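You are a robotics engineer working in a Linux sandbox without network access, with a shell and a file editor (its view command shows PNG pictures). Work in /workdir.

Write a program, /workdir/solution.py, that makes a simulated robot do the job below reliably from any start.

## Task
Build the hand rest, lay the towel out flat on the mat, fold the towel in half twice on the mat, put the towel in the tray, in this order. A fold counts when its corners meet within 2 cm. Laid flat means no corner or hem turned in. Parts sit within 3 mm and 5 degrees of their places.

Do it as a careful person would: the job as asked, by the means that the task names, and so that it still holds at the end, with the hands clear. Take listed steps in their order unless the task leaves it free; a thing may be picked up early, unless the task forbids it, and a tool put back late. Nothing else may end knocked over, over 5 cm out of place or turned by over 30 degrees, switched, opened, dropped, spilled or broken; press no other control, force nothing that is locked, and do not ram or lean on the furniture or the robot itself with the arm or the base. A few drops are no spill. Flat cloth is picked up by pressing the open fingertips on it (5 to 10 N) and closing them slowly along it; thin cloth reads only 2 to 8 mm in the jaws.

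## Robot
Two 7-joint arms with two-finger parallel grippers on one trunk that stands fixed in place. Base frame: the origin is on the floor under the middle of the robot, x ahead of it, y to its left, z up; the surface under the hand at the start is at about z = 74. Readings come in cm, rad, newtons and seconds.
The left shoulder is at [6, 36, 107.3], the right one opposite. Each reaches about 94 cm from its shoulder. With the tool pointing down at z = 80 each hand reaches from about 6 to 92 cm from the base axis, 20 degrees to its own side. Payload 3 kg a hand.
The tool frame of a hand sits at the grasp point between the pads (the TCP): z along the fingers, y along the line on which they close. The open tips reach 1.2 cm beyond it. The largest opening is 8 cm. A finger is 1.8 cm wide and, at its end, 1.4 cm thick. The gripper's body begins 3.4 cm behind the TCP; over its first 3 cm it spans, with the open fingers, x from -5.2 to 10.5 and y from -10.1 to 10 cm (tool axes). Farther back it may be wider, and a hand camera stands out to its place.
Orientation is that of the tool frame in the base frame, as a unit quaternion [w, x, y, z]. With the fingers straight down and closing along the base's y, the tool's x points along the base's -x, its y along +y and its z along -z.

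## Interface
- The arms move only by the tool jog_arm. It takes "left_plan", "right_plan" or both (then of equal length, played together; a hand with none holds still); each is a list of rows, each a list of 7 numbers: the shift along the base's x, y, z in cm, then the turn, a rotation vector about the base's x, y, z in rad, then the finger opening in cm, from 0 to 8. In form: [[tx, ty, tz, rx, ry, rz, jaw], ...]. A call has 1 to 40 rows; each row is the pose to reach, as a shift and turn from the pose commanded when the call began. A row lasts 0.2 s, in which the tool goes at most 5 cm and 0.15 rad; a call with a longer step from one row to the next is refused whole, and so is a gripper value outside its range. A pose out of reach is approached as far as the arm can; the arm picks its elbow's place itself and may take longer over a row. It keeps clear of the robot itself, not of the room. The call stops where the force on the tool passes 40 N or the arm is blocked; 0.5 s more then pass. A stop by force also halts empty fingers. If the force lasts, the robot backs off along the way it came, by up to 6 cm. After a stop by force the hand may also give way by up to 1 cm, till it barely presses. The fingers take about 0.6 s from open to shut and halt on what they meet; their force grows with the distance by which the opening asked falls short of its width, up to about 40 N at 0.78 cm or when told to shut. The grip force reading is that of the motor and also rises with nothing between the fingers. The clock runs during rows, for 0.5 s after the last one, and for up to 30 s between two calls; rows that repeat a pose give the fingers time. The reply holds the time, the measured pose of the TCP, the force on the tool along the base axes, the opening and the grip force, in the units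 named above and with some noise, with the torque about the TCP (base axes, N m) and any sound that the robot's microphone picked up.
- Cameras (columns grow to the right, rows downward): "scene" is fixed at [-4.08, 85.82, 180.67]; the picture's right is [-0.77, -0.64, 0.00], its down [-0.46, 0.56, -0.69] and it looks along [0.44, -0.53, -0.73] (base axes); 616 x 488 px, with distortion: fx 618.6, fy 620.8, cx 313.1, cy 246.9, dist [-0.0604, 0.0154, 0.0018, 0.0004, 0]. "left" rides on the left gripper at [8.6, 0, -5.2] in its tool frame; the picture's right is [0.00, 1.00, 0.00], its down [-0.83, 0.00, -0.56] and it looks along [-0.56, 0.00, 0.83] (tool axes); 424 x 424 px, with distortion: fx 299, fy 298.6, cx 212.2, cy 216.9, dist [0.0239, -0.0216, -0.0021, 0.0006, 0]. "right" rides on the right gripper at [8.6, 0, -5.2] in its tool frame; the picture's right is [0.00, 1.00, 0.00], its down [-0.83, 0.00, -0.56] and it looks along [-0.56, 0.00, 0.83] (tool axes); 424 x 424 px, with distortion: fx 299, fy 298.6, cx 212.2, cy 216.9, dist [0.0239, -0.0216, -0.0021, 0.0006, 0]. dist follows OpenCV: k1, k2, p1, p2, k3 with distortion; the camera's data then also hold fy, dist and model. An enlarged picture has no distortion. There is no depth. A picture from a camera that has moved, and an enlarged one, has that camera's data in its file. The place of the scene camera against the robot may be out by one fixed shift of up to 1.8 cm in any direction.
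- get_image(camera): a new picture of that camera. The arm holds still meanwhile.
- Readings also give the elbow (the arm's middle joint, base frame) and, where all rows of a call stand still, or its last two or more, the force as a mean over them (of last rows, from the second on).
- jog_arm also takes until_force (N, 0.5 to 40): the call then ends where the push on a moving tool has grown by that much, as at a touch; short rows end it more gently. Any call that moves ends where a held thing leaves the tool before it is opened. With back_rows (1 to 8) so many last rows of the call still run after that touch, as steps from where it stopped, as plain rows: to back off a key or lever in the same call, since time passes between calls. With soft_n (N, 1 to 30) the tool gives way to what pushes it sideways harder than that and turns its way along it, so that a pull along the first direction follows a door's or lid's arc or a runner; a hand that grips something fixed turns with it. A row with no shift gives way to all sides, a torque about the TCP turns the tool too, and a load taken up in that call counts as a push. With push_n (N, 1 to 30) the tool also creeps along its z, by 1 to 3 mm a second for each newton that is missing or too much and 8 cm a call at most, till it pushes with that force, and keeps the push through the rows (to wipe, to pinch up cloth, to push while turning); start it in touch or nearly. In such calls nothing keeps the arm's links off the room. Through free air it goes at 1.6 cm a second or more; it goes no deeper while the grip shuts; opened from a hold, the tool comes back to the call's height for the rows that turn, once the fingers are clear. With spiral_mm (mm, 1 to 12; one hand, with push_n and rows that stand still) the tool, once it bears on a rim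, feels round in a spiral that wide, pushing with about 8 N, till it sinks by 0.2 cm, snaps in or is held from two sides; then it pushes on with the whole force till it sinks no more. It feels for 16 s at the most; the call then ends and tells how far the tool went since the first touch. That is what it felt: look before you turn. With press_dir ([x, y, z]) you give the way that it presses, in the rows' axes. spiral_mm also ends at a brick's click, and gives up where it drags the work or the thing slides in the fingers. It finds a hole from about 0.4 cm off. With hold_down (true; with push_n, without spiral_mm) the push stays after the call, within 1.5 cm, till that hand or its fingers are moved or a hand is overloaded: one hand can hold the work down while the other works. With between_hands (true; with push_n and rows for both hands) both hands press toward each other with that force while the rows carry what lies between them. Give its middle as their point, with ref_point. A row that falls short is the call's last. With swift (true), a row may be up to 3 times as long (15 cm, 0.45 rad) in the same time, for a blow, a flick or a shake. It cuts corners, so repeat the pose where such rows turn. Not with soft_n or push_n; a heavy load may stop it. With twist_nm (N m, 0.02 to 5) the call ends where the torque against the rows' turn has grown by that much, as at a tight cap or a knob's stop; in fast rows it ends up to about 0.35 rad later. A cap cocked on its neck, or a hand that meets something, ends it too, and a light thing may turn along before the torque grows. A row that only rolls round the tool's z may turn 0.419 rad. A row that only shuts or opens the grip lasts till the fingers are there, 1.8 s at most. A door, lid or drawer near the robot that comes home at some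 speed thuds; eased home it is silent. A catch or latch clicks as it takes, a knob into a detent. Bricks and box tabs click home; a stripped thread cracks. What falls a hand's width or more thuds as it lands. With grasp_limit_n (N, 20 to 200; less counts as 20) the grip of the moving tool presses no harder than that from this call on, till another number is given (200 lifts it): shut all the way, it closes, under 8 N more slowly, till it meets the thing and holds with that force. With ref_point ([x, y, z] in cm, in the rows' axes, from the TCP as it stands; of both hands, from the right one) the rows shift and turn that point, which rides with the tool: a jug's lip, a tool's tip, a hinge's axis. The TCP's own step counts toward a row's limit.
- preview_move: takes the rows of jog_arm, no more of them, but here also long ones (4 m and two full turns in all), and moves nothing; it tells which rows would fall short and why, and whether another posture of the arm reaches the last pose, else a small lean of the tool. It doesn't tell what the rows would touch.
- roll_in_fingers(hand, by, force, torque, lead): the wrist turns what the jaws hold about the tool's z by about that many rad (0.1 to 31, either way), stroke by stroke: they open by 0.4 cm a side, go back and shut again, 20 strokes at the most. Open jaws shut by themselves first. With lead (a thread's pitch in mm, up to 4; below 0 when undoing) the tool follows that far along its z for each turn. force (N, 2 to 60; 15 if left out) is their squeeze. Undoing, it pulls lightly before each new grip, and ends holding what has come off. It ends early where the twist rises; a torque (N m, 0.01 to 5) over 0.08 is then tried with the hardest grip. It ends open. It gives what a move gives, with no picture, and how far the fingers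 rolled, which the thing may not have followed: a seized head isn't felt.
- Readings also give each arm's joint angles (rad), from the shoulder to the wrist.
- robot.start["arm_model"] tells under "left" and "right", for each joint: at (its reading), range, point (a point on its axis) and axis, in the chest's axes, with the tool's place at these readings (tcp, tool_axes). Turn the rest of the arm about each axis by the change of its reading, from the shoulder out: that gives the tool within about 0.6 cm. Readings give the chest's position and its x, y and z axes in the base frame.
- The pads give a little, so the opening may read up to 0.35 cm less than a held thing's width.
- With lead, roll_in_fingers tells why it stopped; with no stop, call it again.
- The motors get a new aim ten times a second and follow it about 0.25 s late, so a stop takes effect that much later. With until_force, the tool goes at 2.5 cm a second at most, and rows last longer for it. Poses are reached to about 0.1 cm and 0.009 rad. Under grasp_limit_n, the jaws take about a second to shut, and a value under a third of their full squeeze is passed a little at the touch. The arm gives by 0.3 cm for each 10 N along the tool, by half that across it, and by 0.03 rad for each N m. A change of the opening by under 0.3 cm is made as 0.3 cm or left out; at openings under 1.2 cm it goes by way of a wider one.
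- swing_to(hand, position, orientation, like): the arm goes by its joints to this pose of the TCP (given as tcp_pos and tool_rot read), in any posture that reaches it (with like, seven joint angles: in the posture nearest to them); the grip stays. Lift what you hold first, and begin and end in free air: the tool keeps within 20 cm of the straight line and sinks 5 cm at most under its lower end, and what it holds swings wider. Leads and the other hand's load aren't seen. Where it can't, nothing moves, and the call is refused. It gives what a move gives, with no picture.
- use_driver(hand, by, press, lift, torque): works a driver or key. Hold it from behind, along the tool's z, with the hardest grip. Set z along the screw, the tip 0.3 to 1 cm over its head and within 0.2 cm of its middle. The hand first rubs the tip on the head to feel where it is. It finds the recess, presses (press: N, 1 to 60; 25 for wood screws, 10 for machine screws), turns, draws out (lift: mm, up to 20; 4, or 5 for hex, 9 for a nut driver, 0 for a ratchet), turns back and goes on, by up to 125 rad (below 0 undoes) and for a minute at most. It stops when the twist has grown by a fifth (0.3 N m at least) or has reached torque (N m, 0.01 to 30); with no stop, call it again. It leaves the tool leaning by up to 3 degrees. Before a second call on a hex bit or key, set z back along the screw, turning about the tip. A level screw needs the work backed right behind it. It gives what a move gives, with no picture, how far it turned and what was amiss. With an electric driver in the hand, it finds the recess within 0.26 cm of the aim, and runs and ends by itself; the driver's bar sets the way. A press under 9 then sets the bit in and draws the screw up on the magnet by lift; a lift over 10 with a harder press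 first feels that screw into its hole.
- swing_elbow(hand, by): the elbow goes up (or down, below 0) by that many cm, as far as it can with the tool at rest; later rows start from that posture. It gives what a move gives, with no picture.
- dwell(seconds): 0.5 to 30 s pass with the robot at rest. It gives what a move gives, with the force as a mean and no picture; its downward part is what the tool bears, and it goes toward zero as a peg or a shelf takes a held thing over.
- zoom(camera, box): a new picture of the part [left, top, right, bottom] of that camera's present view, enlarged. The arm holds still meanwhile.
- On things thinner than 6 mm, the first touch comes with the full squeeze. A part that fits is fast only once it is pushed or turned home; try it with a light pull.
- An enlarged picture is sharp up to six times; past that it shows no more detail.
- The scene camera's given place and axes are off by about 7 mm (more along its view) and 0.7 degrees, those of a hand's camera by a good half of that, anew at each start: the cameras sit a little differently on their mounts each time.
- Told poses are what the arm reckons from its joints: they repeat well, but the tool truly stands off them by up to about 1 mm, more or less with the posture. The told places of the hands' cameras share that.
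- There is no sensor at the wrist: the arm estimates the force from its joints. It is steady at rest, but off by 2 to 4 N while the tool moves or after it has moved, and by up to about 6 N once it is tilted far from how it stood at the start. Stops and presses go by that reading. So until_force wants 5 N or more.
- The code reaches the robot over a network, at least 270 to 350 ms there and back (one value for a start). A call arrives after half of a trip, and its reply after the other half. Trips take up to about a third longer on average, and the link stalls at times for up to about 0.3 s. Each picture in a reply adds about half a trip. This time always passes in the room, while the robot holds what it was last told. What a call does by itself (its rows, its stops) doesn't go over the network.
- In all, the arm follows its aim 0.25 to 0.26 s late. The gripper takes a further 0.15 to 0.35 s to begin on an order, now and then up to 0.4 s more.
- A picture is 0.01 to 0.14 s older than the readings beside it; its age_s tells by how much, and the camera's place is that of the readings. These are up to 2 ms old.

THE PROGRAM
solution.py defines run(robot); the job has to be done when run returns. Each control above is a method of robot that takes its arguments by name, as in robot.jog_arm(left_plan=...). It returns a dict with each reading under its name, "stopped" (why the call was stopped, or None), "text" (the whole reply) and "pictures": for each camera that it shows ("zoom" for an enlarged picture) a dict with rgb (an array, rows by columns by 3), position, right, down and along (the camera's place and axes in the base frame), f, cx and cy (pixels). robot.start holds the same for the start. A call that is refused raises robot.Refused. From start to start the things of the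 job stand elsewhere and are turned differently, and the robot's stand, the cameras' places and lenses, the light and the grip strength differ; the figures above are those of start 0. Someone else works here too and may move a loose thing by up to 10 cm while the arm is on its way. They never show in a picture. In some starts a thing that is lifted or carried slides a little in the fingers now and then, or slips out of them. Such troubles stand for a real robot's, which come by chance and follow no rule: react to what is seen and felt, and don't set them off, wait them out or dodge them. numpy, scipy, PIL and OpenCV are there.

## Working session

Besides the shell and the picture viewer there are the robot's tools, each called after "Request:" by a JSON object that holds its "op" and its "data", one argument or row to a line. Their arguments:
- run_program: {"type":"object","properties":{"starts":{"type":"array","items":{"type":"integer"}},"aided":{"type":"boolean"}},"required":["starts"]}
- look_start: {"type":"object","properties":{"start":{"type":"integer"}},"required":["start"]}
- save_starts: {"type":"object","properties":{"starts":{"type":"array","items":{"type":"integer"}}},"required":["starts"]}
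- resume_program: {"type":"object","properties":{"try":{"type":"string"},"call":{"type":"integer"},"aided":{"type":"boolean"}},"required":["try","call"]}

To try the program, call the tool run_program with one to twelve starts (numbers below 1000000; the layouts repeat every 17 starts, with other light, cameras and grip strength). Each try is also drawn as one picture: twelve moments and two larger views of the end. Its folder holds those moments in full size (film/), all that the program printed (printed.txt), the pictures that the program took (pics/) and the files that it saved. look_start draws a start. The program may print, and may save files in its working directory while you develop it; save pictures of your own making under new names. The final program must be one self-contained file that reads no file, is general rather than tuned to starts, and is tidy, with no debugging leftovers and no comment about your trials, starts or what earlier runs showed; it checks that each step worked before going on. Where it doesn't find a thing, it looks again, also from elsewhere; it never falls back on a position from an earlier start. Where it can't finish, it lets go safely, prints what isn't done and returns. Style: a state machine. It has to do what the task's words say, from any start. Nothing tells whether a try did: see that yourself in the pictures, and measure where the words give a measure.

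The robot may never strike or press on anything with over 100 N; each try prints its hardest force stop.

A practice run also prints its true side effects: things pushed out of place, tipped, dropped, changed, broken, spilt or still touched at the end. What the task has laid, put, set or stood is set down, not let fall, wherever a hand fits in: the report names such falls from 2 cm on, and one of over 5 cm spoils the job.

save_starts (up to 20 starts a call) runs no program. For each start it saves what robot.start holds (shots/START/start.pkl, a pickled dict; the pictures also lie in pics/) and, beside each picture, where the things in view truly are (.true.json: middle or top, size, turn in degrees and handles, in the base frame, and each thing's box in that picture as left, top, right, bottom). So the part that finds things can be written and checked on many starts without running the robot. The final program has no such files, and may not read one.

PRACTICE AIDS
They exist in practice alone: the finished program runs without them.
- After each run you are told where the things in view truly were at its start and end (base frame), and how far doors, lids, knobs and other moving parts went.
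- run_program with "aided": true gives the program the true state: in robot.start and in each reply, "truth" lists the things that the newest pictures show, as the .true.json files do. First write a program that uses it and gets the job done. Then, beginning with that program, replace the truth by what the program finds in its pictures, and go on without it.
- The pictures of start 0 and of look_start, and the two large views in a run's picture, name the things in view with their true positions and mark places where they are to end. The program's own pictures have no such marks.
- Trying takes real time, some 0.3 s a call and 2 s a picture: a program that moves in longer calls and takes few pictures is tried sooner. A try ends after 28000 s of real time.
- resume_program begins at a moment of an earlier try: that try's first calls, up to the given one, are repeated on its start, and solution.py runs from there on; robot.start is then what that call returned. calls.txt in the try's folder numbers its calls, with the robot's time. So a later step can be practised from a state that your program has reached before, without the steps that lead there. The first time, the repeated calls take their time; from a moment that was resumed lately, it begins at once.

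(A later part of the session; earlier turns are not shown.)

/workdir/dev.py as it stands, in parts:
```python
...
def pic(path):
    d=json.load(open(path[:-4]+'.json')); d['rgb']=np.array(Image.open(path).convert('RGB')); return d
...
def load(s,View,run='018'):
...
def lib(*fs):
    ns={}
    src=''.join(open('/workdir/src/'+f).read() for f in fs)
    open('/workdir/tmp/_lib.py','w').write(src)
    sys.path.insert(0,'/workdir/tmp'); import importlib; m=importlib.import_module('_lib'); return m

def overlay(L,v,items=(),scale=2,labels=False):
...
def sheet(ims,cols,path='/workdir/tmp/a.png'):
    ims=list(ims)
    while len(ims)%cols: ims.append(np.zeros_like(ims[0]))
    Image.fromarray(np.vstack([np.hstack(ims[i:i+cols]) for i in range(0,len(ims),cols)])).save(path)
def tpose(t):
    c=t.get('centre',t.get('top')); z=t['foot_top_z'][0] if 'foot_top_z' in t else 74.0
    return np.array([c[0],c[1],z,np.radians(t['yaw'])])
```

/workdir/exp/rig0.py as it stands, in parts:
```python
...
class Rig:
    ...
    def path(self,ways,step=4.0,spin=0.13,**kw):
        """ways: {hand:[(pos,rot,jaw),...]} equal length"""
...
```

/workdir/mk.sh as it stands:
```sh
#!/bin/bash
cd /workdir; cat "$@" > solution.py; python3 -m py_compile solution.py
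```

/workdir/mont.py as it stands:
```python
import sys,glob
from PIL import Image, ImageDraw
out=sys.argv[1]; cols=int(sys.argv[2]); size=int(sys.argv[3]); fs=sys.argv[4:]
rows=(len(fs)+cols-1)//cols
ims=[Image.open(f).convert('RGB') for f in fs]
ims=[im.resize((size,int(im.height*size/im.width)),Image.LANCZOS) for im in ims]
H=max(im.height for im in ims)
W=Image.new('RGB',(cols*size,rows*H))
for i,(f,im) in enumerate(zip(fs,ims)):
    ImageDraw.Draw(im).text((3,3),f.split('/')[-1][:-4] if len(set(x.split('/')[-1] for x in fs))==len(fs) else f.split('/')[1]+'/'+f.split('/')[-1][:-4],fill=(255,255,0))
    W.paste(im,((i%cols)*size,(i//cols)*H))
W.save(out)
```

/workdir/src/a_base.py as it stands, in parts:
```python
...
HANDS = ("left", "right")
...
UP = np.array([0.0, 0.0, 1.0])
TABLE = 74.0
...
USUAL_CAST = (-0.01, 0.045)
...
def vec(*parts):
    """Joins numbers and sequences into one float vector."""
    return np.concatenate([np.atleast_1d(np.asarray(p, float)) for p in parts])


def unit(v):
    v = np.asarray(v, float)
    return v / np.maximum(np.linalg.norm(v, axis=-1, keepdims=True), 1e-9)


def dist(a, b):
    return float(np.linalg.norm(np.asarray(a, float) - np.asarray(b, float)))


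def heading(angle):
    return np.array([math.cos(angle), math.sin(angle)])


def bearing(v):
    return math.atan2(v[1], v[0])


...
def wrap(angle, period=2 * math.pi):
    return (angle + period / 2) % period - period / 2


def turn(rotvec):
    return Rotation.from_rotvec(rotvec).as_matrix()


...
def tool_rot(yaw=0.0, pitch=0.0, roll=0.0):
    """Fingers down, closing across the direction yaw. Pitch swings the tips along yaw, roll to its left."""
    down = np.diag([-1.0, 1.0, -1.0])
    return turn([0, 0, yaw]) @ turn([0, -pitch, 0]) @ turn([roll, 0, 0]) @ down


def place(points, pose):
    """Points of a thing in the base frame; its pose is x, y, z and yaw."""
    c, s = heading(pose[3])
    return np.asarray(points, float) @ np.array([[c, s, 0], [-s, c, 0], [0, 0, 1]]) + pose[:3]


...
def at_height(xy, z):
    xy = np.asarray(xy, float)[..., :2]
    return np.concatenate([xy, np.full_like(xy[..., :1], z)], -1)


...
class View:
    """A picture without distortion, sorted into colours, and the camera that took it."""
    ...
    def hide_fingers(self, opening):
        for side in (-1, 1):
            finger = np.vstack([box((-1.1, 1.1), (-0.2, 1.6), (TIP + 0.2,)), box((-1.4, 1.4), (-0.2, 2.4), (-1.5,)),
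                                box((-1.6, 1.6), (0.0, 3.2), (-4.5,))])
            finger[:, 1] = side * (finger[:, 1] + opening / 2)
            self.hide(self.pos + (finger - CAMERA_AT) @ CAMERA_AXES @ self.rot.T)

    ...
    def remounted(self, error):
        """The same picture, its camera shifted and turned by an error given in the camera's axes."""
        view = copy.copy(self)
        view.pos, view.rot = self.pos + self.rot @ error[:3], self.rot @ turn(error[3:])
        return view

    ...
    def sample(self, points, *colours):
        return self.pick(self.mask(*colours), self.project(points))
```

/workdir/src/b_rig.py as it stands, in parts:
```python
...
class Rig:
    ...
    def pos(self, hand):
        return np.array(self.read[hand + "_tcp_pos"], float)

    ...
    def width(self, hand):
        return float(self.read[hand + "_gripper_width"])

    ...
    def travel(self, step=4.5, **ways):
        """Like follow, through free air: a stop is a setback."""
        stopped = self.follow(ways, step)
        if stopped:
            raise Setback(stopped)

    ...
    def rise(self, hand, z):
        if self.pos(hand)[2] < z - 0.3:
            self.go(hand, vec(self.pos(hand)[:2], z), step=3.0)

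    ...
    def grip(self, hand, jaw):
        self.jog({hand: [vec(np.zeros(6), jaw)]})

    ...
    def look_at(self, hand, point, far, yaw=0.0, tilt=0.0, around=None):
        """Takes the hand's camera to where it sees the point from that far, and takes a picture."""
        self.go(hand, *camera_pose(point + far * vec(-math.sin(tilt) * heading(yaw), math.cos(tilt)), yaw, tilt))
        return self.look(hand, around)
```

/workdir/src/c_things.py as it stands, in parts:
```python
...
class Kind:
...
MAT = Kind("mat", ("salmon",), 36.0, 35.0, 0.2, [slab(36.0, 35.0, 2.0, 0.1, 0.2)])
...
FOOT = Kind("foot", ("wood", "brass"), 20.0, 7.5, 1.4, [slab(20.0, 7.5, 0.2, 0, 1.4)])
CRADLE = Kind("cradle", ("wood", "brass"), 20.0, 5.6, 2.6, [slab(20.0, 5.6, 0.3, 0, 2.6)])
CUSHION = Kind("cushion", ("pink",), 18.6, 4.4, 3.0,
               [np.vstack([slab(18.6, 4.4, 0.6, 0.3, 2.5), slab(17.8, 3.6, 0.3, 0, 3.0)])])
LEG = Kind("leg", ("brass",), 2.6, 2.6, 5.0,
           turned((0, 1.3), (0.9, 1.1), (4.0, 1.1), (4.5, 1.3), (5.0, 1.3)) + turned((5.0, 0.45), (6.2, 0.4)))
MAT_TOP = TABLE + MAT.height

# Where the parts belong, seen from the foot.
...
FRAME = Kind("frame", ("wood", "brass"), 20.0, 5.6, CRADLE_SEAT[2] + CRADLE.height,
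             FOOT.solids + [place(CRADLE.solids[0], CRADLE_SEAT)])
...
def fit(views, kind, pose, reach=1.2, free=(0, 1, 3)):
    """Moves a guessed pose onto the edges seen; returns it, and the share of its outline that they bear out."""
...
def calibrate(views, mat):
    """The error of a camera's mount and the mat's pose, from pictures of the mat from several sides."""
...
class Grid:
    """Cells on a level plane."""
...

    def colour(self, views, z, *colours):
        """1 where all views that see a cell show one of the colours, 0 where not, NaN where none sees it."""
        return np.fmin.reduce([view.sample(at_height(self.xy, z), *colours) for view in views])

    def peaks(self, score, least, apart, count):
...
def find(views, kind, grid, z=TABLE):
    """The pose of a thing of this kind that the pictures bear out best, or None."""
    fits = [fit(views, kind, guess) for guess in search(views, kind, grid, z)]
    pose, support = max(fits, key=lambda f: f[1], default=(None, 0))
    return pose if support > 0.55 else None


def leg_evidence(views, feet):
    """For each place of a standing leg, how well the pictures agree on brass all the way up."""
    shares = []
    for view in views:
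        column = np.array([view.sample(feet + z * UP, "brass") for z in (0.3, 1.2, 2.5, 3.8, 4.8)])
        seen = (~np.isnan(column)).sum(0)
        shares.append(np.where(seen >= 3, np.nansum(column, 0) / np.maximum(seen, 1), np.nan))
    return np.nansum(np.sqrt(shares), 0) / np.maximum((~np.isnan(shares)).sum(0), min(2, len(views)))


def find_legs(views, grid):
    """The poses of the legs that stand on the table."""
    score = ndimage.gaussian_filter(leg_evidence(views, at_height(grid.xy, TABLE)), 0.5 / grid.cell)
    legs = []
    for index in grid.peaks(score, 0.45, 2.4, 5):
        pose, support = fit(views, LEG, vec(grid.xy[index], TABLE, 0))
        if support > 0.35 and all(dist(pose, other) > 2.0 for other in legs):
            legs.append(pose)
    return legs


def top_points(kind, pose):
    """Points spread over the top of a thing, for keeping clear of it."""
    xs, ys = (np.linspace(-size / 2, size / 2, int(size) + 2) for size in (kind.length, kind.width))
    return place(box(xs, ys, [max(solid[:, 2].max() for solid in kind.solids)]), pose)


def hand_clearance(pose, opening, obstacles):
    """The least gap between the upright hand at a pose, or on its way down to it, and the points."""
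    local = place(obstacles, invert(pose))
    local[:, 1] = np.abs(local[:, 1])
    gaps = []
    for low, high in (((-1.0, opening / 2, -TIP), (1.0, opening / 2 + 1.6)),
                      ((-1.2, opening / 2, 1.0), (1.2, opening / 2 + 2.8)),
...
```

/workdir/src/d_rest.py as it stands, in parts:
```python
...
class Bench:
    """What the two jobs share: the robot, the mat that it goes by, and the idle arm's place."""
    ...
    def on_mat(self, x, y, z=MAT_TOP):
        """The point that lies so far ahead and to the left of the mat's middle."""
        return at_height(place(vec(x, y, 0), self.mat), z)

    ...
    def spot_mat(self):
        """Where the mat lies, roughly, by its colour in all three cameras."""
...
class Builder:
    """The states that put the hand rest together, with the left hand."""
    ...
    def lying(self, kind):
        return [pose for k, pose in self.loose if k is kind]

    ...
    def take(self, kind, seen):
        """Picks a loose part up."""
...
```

```bash
cd /workdir; grep -v -E "again|both|hover|  grip " runs/019_start7/log.txt | cut -c1-170; echo; sed -n '/^set_cradle/,$p' runs/019_start4/log.txt | cut -c1-170
```

```text
mat [53.51 -7.55 74.   -0.  ] [-0.06 -0.08 -0.94  0.01 -0.    0.  ]
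survey 14 19.2
  found [ 28.8  -18.01  74.     1.57] [np.False_, np.False_] [('leg', array([72.54, 13.06, 74.  ,  0.  ])), ('leg', array([38.28, 21.66, 74.  ,  0.  ])), ('cushion', arra
choose 22 32.8
  24 measure cradle [47.19 25.07 74.    1.32] 1.0 err [-0.01  0.07  0.  ] -0.2 tilt 0
  31 grip cradle [-0.02 -0.06 -0.01  0.  ] 5.58 
choose 35 61.0
set_leg 35 61.0
  38 measure foot [ 28.37 -18.38  74.     1.57] 0.38 err [-36.63 -41.28   0.  ] 0.2 tilt 0
SETBACK 38 the foot is not where it was
recover 38 66.0
survey 39 68.0
  found [65.04 22.94 74.    1.57] [np.False_, np.False_] [('leg', array([72.53, 13.08, 74.  ,  0.  ])), ('cushion', array([56.33, 23.11, 74.  ,  1.55])), ('cradle', array
choose 48 80.8
  50 measure cushion [56.37 23.12 74.    1.55] 1.0 err [-0.03  0.12  0.  ] 0.0 tilt 0
  55 grip cushion [-0.    0.02 -0.04 -0.  ] 4.32 
choose 59 107.5
set_leg 59 107.5
  62 measure foot [65.05 22.93 74.    1.57] 1.0 err [0.05 0.03 0.  ] -0.0 tilt 0
  64 measure leg [72.49 13.13 74.    0.  ] 0.92 err [-0.01  0.13  0.  ] 0.0 tilt 0
  71 grip leg [ 0.04 -0.   -0.02  0.  ] 2.5 
  73 hand leg [64.91 29.82 77.85  0.  ] 0.95 err [-0.09  0.02  0.05] 0.0 tilt 0
  75 touch  [0.01 0.03 0.03 0.  ] True 
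choose 77 136.8
set_leg 77 136.8
SETBACK 77 a leg is not to be seen
recover 77 136.8
survey 79 139.6
  found [65.03 22.96 74.    1.57] [np.False_, np.True_] [('leg', array([38.25, 21.69, 74.  ,  0.  ])), ('cushion', array([46.55, -8.83, 74.  ,  1.57])), ('cradle', array(
choose 88 150.8
set_leg 88 150.8
  90 measure foot [65.03 22.98 74.    1.57] 1.0 err [0.03 0.08 0.  ] -0.0 tilt 0
  92 measure leg [38.32 21.74 74.    0.  ] 0.91 err [0.12 0.04 0.  ] 0.0 tilt 0
  97 grip leg [ 0.01  0.01 -0.02  0.  ] 2.5 
  99 hand leg [64.86 16.17 77.88 -0.  ] 0.95 err [-0.04  0.07 -0.02] 0.0 tilt 0
  103 touch  [ 0.02 -0.02 -0.02  0.  ] True 
choose 105 183.4
set_cradle 105 183.4
  108 measure foot [65.03 23.   74.    1.57] 1.0 err [0.03 0.1  0.  ] -0.1 tilt 0
  110 measure cradle [56.63 -8.59 74.    1.57] 1.0 err [ 0.03  0.01 -0.2 ] -0.1 tilt 0
  117 grip cradle [ 0.05  0.05 -0.02  0.  ] 0.0 
SETBACK 118 the cradle is not between the fingers
recover 118 204.0
survey 120 207.5
  found [ 28.82 -18.01  74.     1.57] [np.False_, np.False_] [('leg', array([65.18, 29.86, 74.  ,  0.  ])), ('leg', array([65.07, 16.26, 74.  ,  0.  ])), ('cushion', arra
choose 129 221.8
set_leg 129 221.8
  131 measure foot [ 28.38 -18.56  74.     1.57] 0.38 err [-36.62 -41.46   0.  ] 0.1 tilt 0
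SETBACK 131 the foot is not where it was

set_cradle 71 119.1
  74 measure foot [71.98 32.38 74.    1.24] 1.0 err [ 0.08 -0.02  0.  ] 0.2 tilt 1
  76 measure cradle [56.8   6.47 74.2  -1.58] 1.0 err [ 0.1  -0.03  0.  ] -0.4 tilt 0
  78 again cradle [56.78  6.58 74.2  -1.58] 1.0 err [0.08 0.08 0.  ] -0.4 tilt 0
  83 grip cradle [ 0.01 -0.03 -0.05  0.01] 5.58 
  85 hand cradle [72.07 32.3  82.65 -1.9 ] 0.4 err [ 0.07 -0.1   0.15] 0.4 tilt 0
  85   grip  [0.05 0.07 0.   0.  ] 0 
  88 hover  [ 0.03  0.01  1.83 -0.  ] 0 
  89 touch  [ 0.04  0.04  0.12 -0.  ] True 
choose 92 153.3
set_cushion 92 153.3
  95 measure frame [72.11 39.82 74.    1.24] 0.95 err [ 0.11 -0.08  0.  ] 0.3 tilt 0
  97 measure cushion [57.81 40.37 74.    1.93] 1.0 err [0.11 0.07 0.  ] 0.4 tilt 0
  99 again cushion [57.83 40.31 74.    1.92] 1.0 err [0.13 0.01 0.  ] 0.2 tilt 0
  103 grip cushion [-0.04 -0.01 -0.01 -0.  ] 4.35 
  105 hand cushion [72.23 39.91 83.99 -1.91] 0.99 err [0.03 0.11 1.29] -0.6 tilt 4
  105   grip  [-0.2   0.1   0.   -0.01] 0 
  107 hover  [ 0.03 -0.02  1.38 -0.  ] 0 
  108 touch  [ 0.03  0.07  0.74 -0.  ] True 
  109 spiral  [-0.37  0.43  0.42 -0.  ] None 
SETBACK 109 the cushion does not go into its place
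recover 109 193.5
survey 116 210.8
  found [71.94 40.06 74.    1.24] [True, True] [('cushion', array([56.71,  6.36, 74.  ,  1.57]))]
choose 125 223.5
set_cushion 125 223.5
  127 measure frame [71.96 40.07 74.    1.24] 0.91 err [0.16 0.07 0.  ] 0.1 tilt 0
  129 measure cushion [56.77  6.47 74.    1.57] 1.0 err [ 0.17 -0.03 -0.2 ] 0.2 tilt 0
  131 again cushion [56.74  6.35 74.    1.57] 1.0 err [ 0.14 -0.15 -0.2 ] 0.1 tilt 0
  135 grip cushion [0.   0.03 0.07 0.01] 4.35 
  137 hand cushion [71.91 39.97 83.98 -1.9 ] 0.96 err [ 0.01 -0.13  0.18] 0.0 tilt 1
  137   grip  [ 0.05  0.07  0.   -0.  ] 0 
  140 hover  [ 0.04 -0.05  1.46  0.01] 0 
  141 touch  [ 0.11 -0.03  0.08  0.01] True 
inspect 143 255.8
  145 measure cushion [72.09 40.05 82.2   1.24] 1.0 err [0.09 0.05 0.  ] 0.2 tilt 0
```

```bash
cd /workdir; sed -n 58,64p runs/019_start9/calls.txt | cut -c1-400; python3 mont.py tmp/a.png 5 380 $(ls runs/019_start7/pics/*.png | awk -F/ '{n=substr($4,1,3)+0; if((n>=36&&n<=38)||(n>=112&&n<=131))print}') $(ls runs/019_start9/pics/*.png | awk -F/ '{n=substr($4,1,3)+0; if(n>=56&&n<=72)print}')
```

```text
58 103.7 s jog_arm
59 106.2 s jog_arm
60 107.7 s jog_arm
61 110.7 s jog_arm
62 112.4 s jog_arm
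63 114.1 s jog_arm
64 115.4 s jog_arm
```

View /workdir/tmp/a.png

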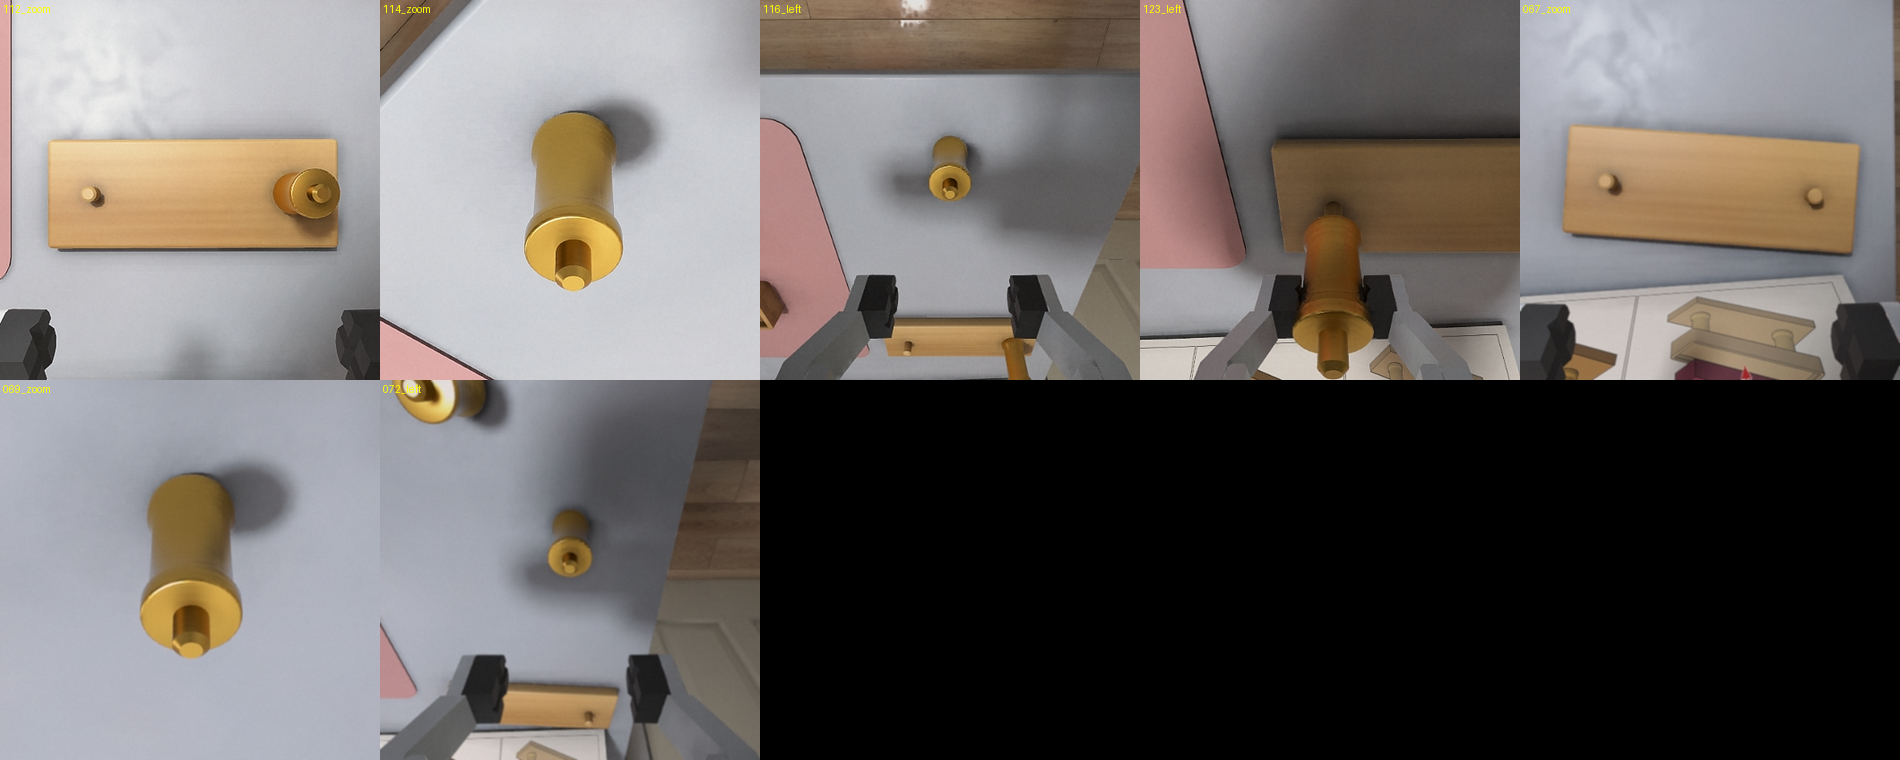

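```bash
cd /workdir
python3 - <<'EOF'
p='src/c_things.py'; s=open(p).read()
s=s.replace('''MAT_TOP = TABLE + MAT.height
''','''FALLEN_LEG = Kind("fallen leg", ("brass", "wood"), 6.2, 2.6, 2.6,
                  [(solid - vec(0, 0, 2.9)) @ turn([0, -math.pi / 2, 0]) + vec(0, 0, 1.3) for solid in LEG.solids])
MAT_TOP = TABLE + MAT.height
''')
a=s.index('def leg_evidence'); b=s.index('def top_points')
s=s[:a]+'''def leg_evidence(views, feet):
    """For each place of a standing leg, how well the pictures agree on brass all the way up."""
    total, weights = 0.0, 0.0
    for view in views:
        column = np.array([view.sample(feet + z * UP, "brass") for z in (0.3, 1.2, 2.5, 3.8, 4.8)])
        seen = (~np.isnan(column)).sum(0)
        slant = np.arccos(unit(view.pos - feet)[..., 2])
        weight = np.clip((slant - 0.25) / 0.25, 0.1, 1.0) * (seen >= 3)
        total, weights = total + weight * np.nansum(column, 0) / np.maximum(seen, 1), weights + weight
    return total / np.maximum(weights, min(1.5, len(views)))


def find_legs(views, grid):
    """The legs that stand or lie about, as (kind, pose), the surest first."""
    standing = ndimage.gaussian_filter(leg_evidence(views, at_height(grid.xy, TABLE)), 0.5 / grid.cell)
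    guesses = [(LEG, vec(grid.xy[index], TABLE, 0)) for index in grid.peaks(standing, 0.35, 2.4, 4)]
    for z in (TABLE, TABLE + 1.6):
        shares = np.array([view.sample(at_height(grid.xy, z + 1.3), "brass") for view in views])
        brass = np.nansum(shares, 0) / np.maximum((~np.isnan(shares)).sum(0), 2)
        for index in grid.peaks(ndimage.gaussian_filter(brass, 0.8 / grid.cell), 0.35, 4.0, 3):
            near = (np.linalg.norm(grid.xy - grid.xy[index], axis=-1) < 4) * brass ** 2
            spread = np.cov(grid.xy.reshape(-1, 2).T, aweights=near.ravel())
            yaw = bearing(np.linalg.eigh(spread)[1][:, 1])
            guesses += [(FALLEN_LEG, vec(grid.xy[index] + 0.4 * heading(a), z, a)) for a in (yaw, yaw + math.pi)]
    fits = [(kind, *fit(views, kind, guess, free=(0, 1, 2, 3))) for kind, guess in guesses]
    legs = []
    for kind, pose, support in sorted(fits, key=lambda f: -f[2]):
        if support > 0.4 and all(dist(pose[:2], other[:2]) > 2.4 for _, other, _ in legs):
            legs.append((kind, pose, support))
    return legs


'''+s[b:]
s=s.replace('''    pose, support = max(fits, key=lambda f: f[1], default=(None, 0))
''','''    pose, support = max((f for f in fits if grid.holds(f[0])), key=lambda f: f[1], default=(None, 0))
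''')
s=s.replace('''    def colour(self, views''','''    def holds(self, point):
        return bool(np.all(point[:2] > self.low) and np.all(point[:2] < self.xy[-1, -1]))

    def colour(self, views''')
open(p,'w').write(s)
EOF
cat > exp/harness.py <<'EOF'
import json,time
class Dev:
    def __init__(self,rig):
        np.set_printoptions(precision=2,suppress=True,linewidth=250)
        self.LOG=open('log.txt','w'); self.n=0; self.rig=rig; self.shots=[]; self.t0=time.time(); self.state=''
        call=rig.call
        def counted(name,**k):
            r=call(name,**k); self.n+=1
            if r.get('stopped') and 'as much as was asked' not in r['stopped']: self.log('   STOP',self.n,r['stopped'][:110])
            if name in('get_image','zoom'):
                h=k['camera']
                self.shots.append(dict(n=self.n,state=self.state,hand=h,width=rig.width(h) if h in HANDS else 0,mount=list(rig.mount.get(h,np.zeros(6))),cast=[float(x) for x in rig.cast.get(h,USUAL_CAST)],truth=r.get('truth'),read={k:v for k,v in rig.read.items() if 'tcp_pos' in k or 'tool_rot' in k or 'width' in k}))
                json.dump(self.shots,open('shots.json','w'))
            return r
        rig.call=counted
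    def log(self,*a): print(*a,file=self.LOG,flush=True)
    def note(self,tag,kind,pose,x):
        tr=''; rig=self.rig
        if kind is not None and tag!='grip' and rig.read.get('truth'):
            ts=[t for t in rig.read['truth'] if t['name'].endswith('foot' if kind is FRAME else kind.name.split()[-1])]
            if ts:
                t=min(ts,key=lambda t:dist(t['centre'][:2],pose[:2]))
                tr=f"err {pose[:3]-vec(t['centre'][:2],t['foot_top_z'][0])} {math.degrees(wrap(pose[3]-math.radians(t['yaw']),math.pi))*(kind is not LEG):.1f} tilt {t['tilt']}"
        self.log(' ',self.n,tag,kind.name if kind else '',pose,x if not isinstance(x,float) else round(x,2),tr)
EOF
cat > exp/t_survey.py <<'EOF'
def run(robot):
    bench=Bench(robot); rig=bench.rig; D=Dev(rig); b=Builder(bench); b.note=D.note
    bench.spot_mat(); bench.calibrate('left'); D.log('mat',bench.mat,rig.mount['left'])
    def views():
        return [rig.look_at('left', bench.on_mat(x, y), 38, yaw, tilt) for x, y, yaw, tilt in
          ((0, 4, 0, 0.3), (-6, 30, 1.1, 0.55), (16, 32, 0.3, 0.45), (14, 30, -1.5, 0.55), (-7, 30, -1.5, 0.55))]
    D.state='s1'; vs=views()
    grid = Grid(bench.mat[:2] + (-20, -20), bench.mat[:2] + (34, 46), 0.4)
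    b.foot=find(vs,FOOT,grid); legs=find_legs(vs,grid); D.log(legs and [(k.name,p,s) for k,p,s in legs])
    b.loose=[(k,p) for k,p,s in legs[:2]]+[(k,find(vs,k,grid)) for k in (CRADLE,CUSHION)]
    # lay a leg down somewhere by letting it go askew
    b.take(LEG,b.lying(LEG)[0])
    rng=np.random.default_rng(int(abs(rig.pos('left')[0])*100))
    where=[b.lying(CRADLE)[0][:2],b.foot[:2],bench.on_mat(0,5)[:2],bench.on_mat(-5,16)[:2]][rng.integers(4)]
    rig.travel(left=[(vec(rig.pos('left')[:2],86),),(vec(where,86),tool_rot(rng.uniform(-2,.5),0.5)),(vec(where,82),)])
    rig.grip('left',8); rig.rise('left',96)
    D.state='s2'; views()
EOF
./mk.sh src/a_base.py src/c_things.py src/b_rig.py src/d_rest.py exp/harness.py exp/t_survey.py
```

```text
(no output)
```

Request:
{"op": "run_program", "data": {
  "starts": [0,2,5,7,10,11,13,14],
  "aided": true
}}

```text
start 0: the program ran to its end; ended at 78 s after 46 calls; force stops 0; side effects: none; picture: runs/020_start0/film.png
truly, at the start (base frame, cm): hand rest foot middle [67.7, 39.2, 75.4], turned 112.0 degrees; hand rest leg middle [37.1, 35.9, 77.1], turned -129.0 degrees; hand rest leg middle [49.1, 50.5, 77.1], turned -24.0 degrees; hand rest cradle middle [46.1, 36.1, 75.3], turned 99.0 degrees; hand rest cushion middle [55.4, 37.7, 75.5], turned -90.0 degrees; towel middle [73.8, -25.1, 76.2], its own corners [[65.0, -31.0, 74.7], [72.4, -21.8, 74.3], [71.6, -10.2, 75.7], [85.7, -30.1, 74.8]], 34% lying open; mat top [53.5, 7.4, 74.2], turned 90.0 degrees; tray top [45.8, -25.0, 74.4], turned -93.0 degrees; tray middle [45.8, -25.0, 75.1], turned -93.0 degrees
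truly, at the end (base frame, cm): hand rest foot middle [67.7, 39.2, 75.4], turned 112.0 degrees; hand rest leg middle [45.2, 22.3, 75.5], turned 61.0 degrees; hand rest leg middle [49.1, 50.5, 77.1], turned -24.0 degrees; hand rest cradle middle [46.1, 36.2, 75.3], turned 99.0 degrees; hand rest cushion middle [55.4, 37.7, 75.5], turned -90.0 degrees; towel middle [73.8, -25.1, 76.2], its own corners [[65.0, -31.0, 74.7], [72.4, -21.8, 74.3], [71.6, -10.2, 75.7], [85.7, -30.1, 74.8]], 34% lying open; mat top [53.5, 7.4, 74.2], turned 90.0 degrees; tray top [45.8, -25.0, 74.4], turned -93.0 degrees
truly, parts that move: light switch rocker turns from -7 (shut) to 7 (open) degrees: 7 at the start, 7 to 7 on the way, 7 at the end

start 2: the program ran to its end; ended at 82 s after 45 calls; force stops 0; side effects: none; picture: runs/020_start2/film.png
truly, at the start (base frame, cm): hand rest foot middle [59.9, 25.1, 75.4], turned -85.0 degrees; hand rest leg middle [29.7, 30.1, 77.1], turned -113.0 degrees; hand rest leg middle [32.2, 13.2, 77.1], turned -89.0 degrees; hand rest cradle middle [39.5, 26.4, 75.3], turned 110.0 degrees; hand rest cushion middle [51.1, 25.9, 75.5], turned -90.0 degrees; towel middle [69.6, -41.5, 76.1], its own corners [[63.6, -51.1, 77.2], [67.3, -39.6, 74.3], [63.7, -37.3, 74.5], [76.0, -46.3, 77.4]], 27% lying open; mat top [48.5, -7.6, 74.2], turned 90.0 degrees; tray top [41.7, -38.3, 74.4], turned -96.0 degrees; tray middle [41.7, -38.3, 75.1], turned -96.0 degrees; hand rest leaflet middle [79.3, 1.2, 87.3], turned -86.0 degrees
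truly, at the end (base frame, cm): hand rest foot middle [59.9, 25.1, 75.4], turned -85.0 degrees; hand rest leg middle [29.7, 30.1, 77.1], turned -113.0 degrees; hand rest leg middle [43.9, 12.1, 75.4], turned 178.0 degrees; hand rest cradle middle [39.5, 26.4, 75.3], turned 110.0 degrees; hand rest cushion middle [51.1, 25.9, 75.5], turned -90.0 degrees; towel middle [69.6, -41.5, 76.1], its own corners [[63.6, -51.1, 77.2], [67.3, -39.6, 74.3], [63.7, -37.3, 74.5], [76.0, -46.3, 77.4]], 27% lying open; mat top [48.5, -7.6, 74.2], turned 90.0 degrees; tray top [41.7, -38.3, 74.4], turned -96.0 degrees; tray middle [41.7, -38.3, 75.1], turned -96.0 degrees

start 5: the program ran to its end; ended at 84 s after 46 calls; force stops 0; side effects: none; picture: runs/020_start5/film.png
truly, at the start (base frame, cm): hand rest foot middle [64.3, 38.1, 75.4], turned 89.0 degrees; hand rest leg middle [40.8, 46.3, 77.1], turned -41.0 degrees; hand rest leg middle [34.9, 48.2, 77.1], turned 3.0 degrees; hand rest cradle middle [44.0, 31.7, 75.4], turned 111.0 degrees; hand rest cushion middle [55.1, 40.6, 75.5], turned -87.0 degrees; towel middle [74.0, -23.3, 75.8], its own corners [[65.6, -32.3, 77.4], [71.8, -21.5, 74.2], [67.5, -9.2, 74.6], [88.3, -25.0, 74.6]], 40% lying open; mat top [53.5, 7.4, 74.2], turned 90.0 degrees; tray top [49.7, -24.4, 74.4], turned -94.0 degrees; tray middle [49.7, -24.4, 75.1], turned -94.0 degrees; hand rest leaflet middle [85.7, 17.6, 87.3], turned -87.0 degrees
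truly, at the end (base frame, cm): hand rest foot middle [64.3, 38.1, 75.4], turned 89.0 degrees; hand rest leg middle [40.8, 46.3, 77.1], turned -41.0 degrees; hand rest leg middle [47.4, 26.1, 77.6], turned 62.0 degrees; hand rest cradle middle [44.1, 31.7, 75.4], turned 111.0 degrees; hand rest cushion middle [55.1, 40.6, 75.5], turned -87.0 degrees; towel middle [74.0, -23.3, 75.8], its own corners [[65.6, -32.3, 77.4], [71.8, -21.5, 74.2], [67.5, -9.2, 74.6], [88.3, -25.0, 74.6]], 40% lying open; mat top [53.5, 7.4, 74.2], turned 90.0 degrees; tray top [49.7, -24.4, 74.4], turned -94.0 degrees
truly, parts that move: light switch rocker turns from -7 (shut) to 7 (open) degrees: 7 at the start, 7 to 7 on the way, 7 at the end

start 7: the program crashed; ended at 62 s after 34 calls; force stops 0; side effects: none; picture: runs/020_start7/film.png
truly, at the start (base frame, cm): hand rest foot middle [65.0, 22.9, 75.4], turned -90.0 degrees; hand rest leg middle [38.2, 21.7, 77.1], turned 93.0 degrees; hand rest leg middle [72.5, 13.0, 77.1], turned 106.0 degrees; hand rest cradle middle [47.2, 25.0, 75.3], turned -104.0 degrees; hand rest cushion middle [56.4, 23.0, 75.5], turned 89.0 degrees; towel middle [71.0, -41.3, 76.0], its own corners [[62.2, -46.8, 74.3], [69.3, -38.7, 74.2], [68.0, -26.6, 74.4], [84.1, -46.4, 74.5]], 37% lying open; mat top [53.5, -7.6, 74.2], turned 90.0 degrees; tray top [45.7, -39.0, 74.4], turned -92.0 degrees; tray middle [45.7, -39.0, 75.1], turned -92.0 degrees; hand rest leaflet middle [89.7, 11.0, 87.3], turned -86.0 degrees
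truly, at the end (base frame, cm): hand rest foot middle [65.0, 22.9, 75.4], turned -90.0 degrees; hand rest leg middle [38.2, 21.7, 77.1], turned 93.0 degrees; hand rest leg middle [67.2, 23.3, 78.5], turned -179.0 degrees; hand rest cradle middle [47.2, 25.0, 75.3], turned -104.0 degrees; hand rest cushion middle [56.4, 23.0, 75.5], turned 89.0 degrees; towel middle [71.0, -41.3, 76.0], its own corners [[62.2, -46.8, 74.3], [69.3, -38.7, 74.2], [68.0, -26.6, 74.4], [84.1, -46.4, 74.5]], 37% lying open; mat top [53.5, -7.6, 74.2], turned 90.0 degrees; tray top [45.7, -39.0, 74.4], turned -92.0 degrees; hand rest leaflet middle [89.7, 11.0, 87.3], turned -86.0 degrees; tray middle [45.7, -39.0, 75.1], turned -92.0 degrees
truly, parts that move: light switch rocker turns from -7 (shut) to 7 (open) degrees: 7 at the start, 7 to 7 on the way, 7 at the end
Traceback (most recent call last):
  File "solution.py", line 913, in run
    rig.travel(left=[(vec(rig.pos('left')[:2],86),),(vec(where,86),tool_rot(rng.uniform(-2,.5),0.5)),(vec(where,82),)])
    ~~~~~~~~~~^^^^^^^^^^^^^^^^^^^^^^^^^^^^^^^^^^^^^^^^^^^^^^^^^^^^^^^^^^^^^^^^^^^^^^^^^^^^^^^^^^^^^^^^^^^^^^^^^^^^^^^^^
  File "solution.py", line 517, in travel
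    raise Setback(stopped)
<run_path>.Setback: stopped in row 8 (left hand): the held thing left the tool; the commanded pose is now the measured one

start 10: the program ran to its end; ended at 80 s after 44 calls; force stops 0; side effects: none; picture: runs/020_start10/film.png
truly, at the start (base frame, cm): hand rest foot middle [67.4, 39.6, 75.4], turned -73.0 degrees; hand rest leg middle [41.8, 46.3, 77.1], turned 5.0 degrees; hand rest leg middle [38.9, 28.4, 77.1], turned -50.0 degrees; hand rest cradle middle [48.0, 38.9, 75.3], turned -91.0 degrees; hand rest cushion middle [55.8, 40.1, 75.5], turned -97.0 degrees; towel middle [74.1, -24.8, 76.0], its own corners [[63.8, -29.9, 75.4], [73.2, -22.5, 74.3], [68.9, -19.1, 74.5], [77.4, -32.3, 77.0]], 27% lying open; mat top [53.5, 7.4, 74.2], turned 90.0 degrees; tray top [48.2, -23.5, 74.4], turned -89.0 degrees; tray middle [48.2, -23.5, 75.1], turned -89.0 degrees
truly, at the end (base frame, cm): hand rest foot middle [67.4, 39.6, 75.4], turned -73.0 degrees; hand rest leg middle [41.8, 46.3, 77.1], turned 5.0 degrees; hand rest leg middle [51.5, 11.8, 75.5], turned -76.0 degrees; hand rest cradle middle [48.0, 38.9, 75.3], turned -91.0 degrees; hand rest cushion middle [55.8, 40.1, 75.5], turned -97.0 degrees; towel middle [74.1, -24.8, 76.0], its own corners [[63.8, -29.9, 75.4], [73.2, -22.5, 74.3], [68.9, -19.1, 74.5], [77.4, -32.3, 77.0]], 27% lying open; mat top [53.5, 7.4, 74.2], turned 90.0 degrees; tray top [48.2, -23.5, 74.4], turned -89.0 degrees

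start 11: the program ran to its end; ended at 82 s after 46 calls; force stops 0; side effects: none; picture: runs/020_start11/film.png
truly, at the start (base frame, cm): hand rest foot middle [67.3, 19.7, 75.5], turned -72.0 degrees; hand rest leg middle [64.0, 37.8, 77.1], turned 37.0 degrees; hand rest leg middle [38.4, 20.8, 77.1], turned 20.0 degrees; hand rest cradle middle [46.2, 27.9, 75.3], turned -89.0 degrees; hand rest cushion middle [53.2, 28.0, 75.5], turned -88.0 degrees; towel middle [70.5, -35.3, 76.2], its own corners [[66.9, -44.3, 74.3], [71.1, -31.7, 74.3], [63.2, -32.6, 75.6], [84.1, -31.7, 74.3]], 30% lying open; mat top [53.5, -2.6, 74.2], turned 90.0 degrees; tray top [46.5, -34.5, 74.4], turned -94.0 degrees; tray middle [46.5, -34.5, 75.1], turned -94.0 degrees
truly, at the end (base frame, cm): hand rest foot middle [67.3, 19.7, 75.5], turned -72.0 degrees; hand rest leg middle [64.0, 37.8, 77.1], turned 37.0 degrees; hand rest leg middle [44.1, 27.3, 77.8], turned -97.0 degrees; hand rest cradle middle [46.2, 27.9, 75.3], turned -89.0 degrees; hand rest cushion middle [53.2, 28.0, 75.5], turned -88.0 degrees; towel middle [70.5, -35.3, 76.2], its own corners [[66.9, -44.3, 74.3], [71.1, -31.7, 74.3], [63.2, -32.6, 75.6], [84.1, -31.7, 74.3]], 30% lying open; mat top [53.5, -2.6, 74.2], turned 90.0 degrees; tray top [46.5, -34.5, 74.4], turned -94.0 degrees; tray middle [46.5, -34.5, 75.1], turned -94.0 degrees
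truly, parts that move: light switch rocker turns from -7 (shut) to 7 (open) degrees: 7 at the start, 7 to 7 on the way, 7 at the end

start 13: the program ran to its end; ended at 86 s after 46 calls; force stops 0; side effects: none; picture: runs/020_start13/film.png
truly, at the start (base frame, cm): hand rest foot middle [68.5, 30.2, 75.5], turned -115.0 degrees; hand rest leg middle [38.6, 44.0, 77.1], turned -77.0 degrees; hand rest leg middle [34.6, 35.2, 77.1], turned 10.0 degrees; hand rest cradle middle [46.1, 36.9, 75.3], turned -87.0 degrees; hand rest cushion middle [55.8, 39.5, 75.5], turned -95.0 degrees; towel middle [73.1, -22.7, 76.2], its own corners [[66.7, -32.9, 74.4], [71.8, -22.6, 74.3], [66.2, -18.0, 76.2], [84.4, -28.2, 74.3]], 30% lying open; mat top [53.5, 7.4, 74.2], turned 90.0 degrees; tray top [48.6, -23.9, 74.4], turned -82.0 degrees; tray middle [48.6, -23.9, 75.1], turned -82.0 degrees
truly, at the end (base frame, cm): hand rest foot middle [68.5, 30.2, 75.5], turned -115.0 degrees; hand rest leg middle [38.6, 44.0, 77.1], turned -77.0 degrees; hand rest leg middle [45.2, 23.4, 75.5], turned -130.0 degrees; hand rest cradle middle [46.1, 37.0, 75.3], turned -87.0 degrees; hand rest cushion middle [55.8, 39.5, 75.5], turned -95.0 degrees; towel middle [73.1, -22.7, 76.2], its own corners [[66.7, -32.9, 74.4], [71.8, -22.6, 74.3], [66.2, -18.0, 76.2], [84.4, -28.2, 74.3]], 30% lying open; mat top [53.5, 7.4, 74.2], turned 90.0 degrees; tray top [48.6, -23.9, 74.4], turned -82.0 degrees
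truly, parts that move: light switch rocker turns from -7 (shut) to 7 (open) degrees: 7 at the start, 7 to 7 on the way, 7 at the end

start 14: the program ran to its end; ended at 82 s after 44 calls; force stops 0; side effects: none; picture: runs/020_start14/film.png
truly, at the start (base frame, cm): hand rest foot middle [65.0, 38.8, 75.4], turned -96.0 degrees; hand rest leg middle [36.7, 30.8, 77.1], turned -120.0 degrees; hand rest leg middle [38.2, 41.3, 77.1], turned 100.0 degrees; hand rest cradle middle [45.7, 38.9, 75.3], turned -91.0 degrees; hand rest cushion middle [54.7, 38.4, 75.5], turned -83.0 degrees; towel middle [73.6, -16.5, 76.3], its own corners [[68.1, -25.5, 74.3], [74.7, -14.6, 74.3], [67.5, -2.7, 76.5], [87.3, -14.3, 74.3]], 35% lying open; mat top [53.5, 7.4, 74.2], turned 90.0 degrees; tray top [50.5, -24.0, 74.4], turned -90.0 degrees; tray middle [50.5, -24.0, 75.1], turned -90.0 degrees
truly, at the end (base frame, cm): hand rest foot middle [65.0, 38.8, 75.4], turned -96.0 degrees; hand rest leg middle [58.9, 38.7, 75.8], turned 54.0 degrees; hand rest leg middle [38.2, 41.3, 77.1], turned 100.0 degrees; hand rest cradle middle [45.7, 38.9, 75.3], turned -91.0 degrees; hand rest cushion middle [54.5, 38.4, 75.5], turned -82.0 degrees; towel middle [73.6, -16.5, 76.3], its own corners [[68.1, -25.5, 74.3], [74.7, -14.6, 74.3], [67.5, -2.7, 76.5], [87.3, -14.3, 74.3]], 35% lying open; mat top [53.5, 7.4, 74.2], turned 90.0 degrees; tray top [50.5, -24.0, 74.4], turned -90.0 degrees
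truly, parts that move: light switch rocker turns from -7 (shut) to 7 (open) degrees: 7 at the start, 7 to 7 on the way, 7 at the end
```

```bash
cd /workdir; cat >> dev.py <<'EOF'
def shots(L,d):
    d=glob.glob('/workdir/runs/'+d)[0]
    fs=[f for f in sorted(glob.glob(d+'/pics/*.png')) if '/000_' not in f]
    class Lazy(dict):
        def view(s):
            v=L.View(pic(s['file']),s['cast'])
            if s['hand']!='scene': v.hide_fingers(s['width'])
            v=v.remounted(np.array(s['mount'])); v.truth=s['truth']; v.n=s['n']; v.hand=s['hand']; return v
    return [Lazy(s,file=f) for f,s in zip(fs,json.load(open(d+'/shots.json')))]
def things(vs,name):
    best=[]
    for v in vs:
        l=[t for t in (v.truth or []) if t['name'].endswith(name)]
        if len(l)>=len(best): best=l
    return best
EOF
cat > tmp/legs2.py <<'EOF'
import sys,time; sys.path.insert(0,'/workdir')
from dev import *
np.set_printoptions(precision=1,suppress=True,linewidth=200)
L=lib('a_base.py','c_things.py')
ims=[]
for s in (0,2,5,7,10,11,13,14):
    S=shots(L,f'020_start{s}')
    for st in ('s1','s2'):
        vs=[x.view() for x in S if x['state']==st][:5]
        if not vs: continue
        m=tpose(things(vs,'mat')[0]); g=L.Grid(m[:2]+(-20,-20),m[:2]+(34,46),0.4); t0=time.time()
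        legs=L.find_legs(vs,g); o=f'{s} {st}'
        for k,p,sup in legs:
            c=L.place([0,0,3.1] if k is L.LEG else [.2,0,1.3],p)
            t=min(things(vs,'leg'),key=lambda t:L.dist(t['centre'],c))
            o+=f" | {k.name[0]} {c-t['centre']} tilt{t['tilt']} s{sup:.2f}"
        for k in (L.FOOT,L.CRADLE):
            p=L.find(vs,k,g); o+=' '+k.name+(f" {L.dist(p[:2],things(vs,k.name)[0]['centre'][:2]):.1f}" if p is not None else ' None')
        print(o,round(time.time()-t0,1))
        if st=='s2' and s in (5,11,14): ims+=[overlay(L,v,[(k,p) for k,p,_ in legs],1) for v in vs[1:]]
sheet(ims,4)
EOF
python3 tmp/legs2.py
```

```text
0 s1 | l [-0.1 -0.1  0. ] tilt0 s0.86 | l [-0.2  0.   0.1] tilt0 s0.85 | f [ 36.  -40.1  -1.4] tilt0 s0.43 foot 0.1 cradle 0.1 4.1
0 s2 | l [-0.2  0.1  0. ] tilt0 s0.90 | f [-0.1  0.  -0. ] tilt90 s0.87 foot 0.1 cradle 0.2 4.4
2 s1 | l [ 0.1 -0.  -0.1] tilt0 s0.86 | l [ 0.1 -0.1  0. ] tilt0 s0.74 | f [-0.2  2.6 -2.8] tilt0 s0.53 | f [ 40.4 -14.7  -0.6] tilt0 s0.43 foot 0.2 cradle 0.1 4.4
2 s2 | f [ 0.   0.  -0.2] tilt93 s0.98 | l [ 0.1 -0.1  0. ] tilt0 s0.74 | f [-0.2  2.6 -2.8] tilt0 s0.51 | f [ 28.6 -13.4   1.2] tilt93 s0.43 foot 0.1 cradle 0.1 4.2
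5 s1 | l [0.1 0.  0.1] tilt0 s0.78 | l [0.1 0.1 0. ] tilt0 s0.63 | f [ 38.4 -31.2  -0.5] tilt0 s0.43 | f [-0.3  2.7 -2.7] tilt0 s0.41 foot 0.2 cradle 0.3 4.0
5 s2 | l [ 0.1  0.1 -0. ] tilt0 s0.63 foot 0.2 cradle 0.1 3.8
7 s1 | l [-0.   0.1 -0. ] tilt0 s0.93 | l [0.1 0.  0. ] tilt0 s0.78 foot 0.1 cradle 0.0 3.6
10 s1 | l [-0.  -0.1  0. ] tilt0 s0.88 | l [-0.  -0.1 -0. ] tilt0 s0.62 foot 0.1 cradle 0.1 2.7
10 s2 | f [ 0.  -0.1 -0. ] tilt90 s0.93 | l [ 0.  -0.1 -0. ] tilt0 s0.62 foot 0.1 cradle 0.2 3.7
11 s1 | l [ 0.1 -0.1  0. ] tilt0 s0.85 | l [ 0.1 -0.   0. ] tilt0 s0.79 | f [ 21.1 -25.2  -1. ] tilt0 s0.51 foot 0.2 cradle 0.2 3.3
11 s2 | l [ 0.  0. -0.] tilt0 s0.80 | f [ 21.4 -25.2  -1.4] tilt0 s0.53 foot 0.1 cradle 0.1 4.1
13 s1 | l [-0.1 -0.   0. ] tilt0 s0.88 | l [-0. -0.  0.] tilt0 s0.61 | f [-0.   2.7 -2.9] tilt0 s0.47 foot 0.2 cradle 0.1 4.4
13 s2 | f [ 0. -0.  0.] tilt90 s0.83 | l [ 0.  -0.   0.1] tilt0 s0.72 | f [ 0.1 -3.   1.9] tilt0 s0.45 foot 0.2 cradle 0.1 5.0
14 s1 | l [-0.2  0.   0.1] tilt0 s0.86 | l [-0.1 -0.   0.1] tilt0 s0.65 foot 0.1 cradle 0.2 4.0
14 s2 | l [-0.1 -0.1  0. ] tilt0 s0.83 | f [ 0.1 -0.2  0.1] tilt109 s0.45 | f [-0.1  2.6 -3. ] tilt0 s0.41 foot 0.1 cradle 0.1 4.2
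```

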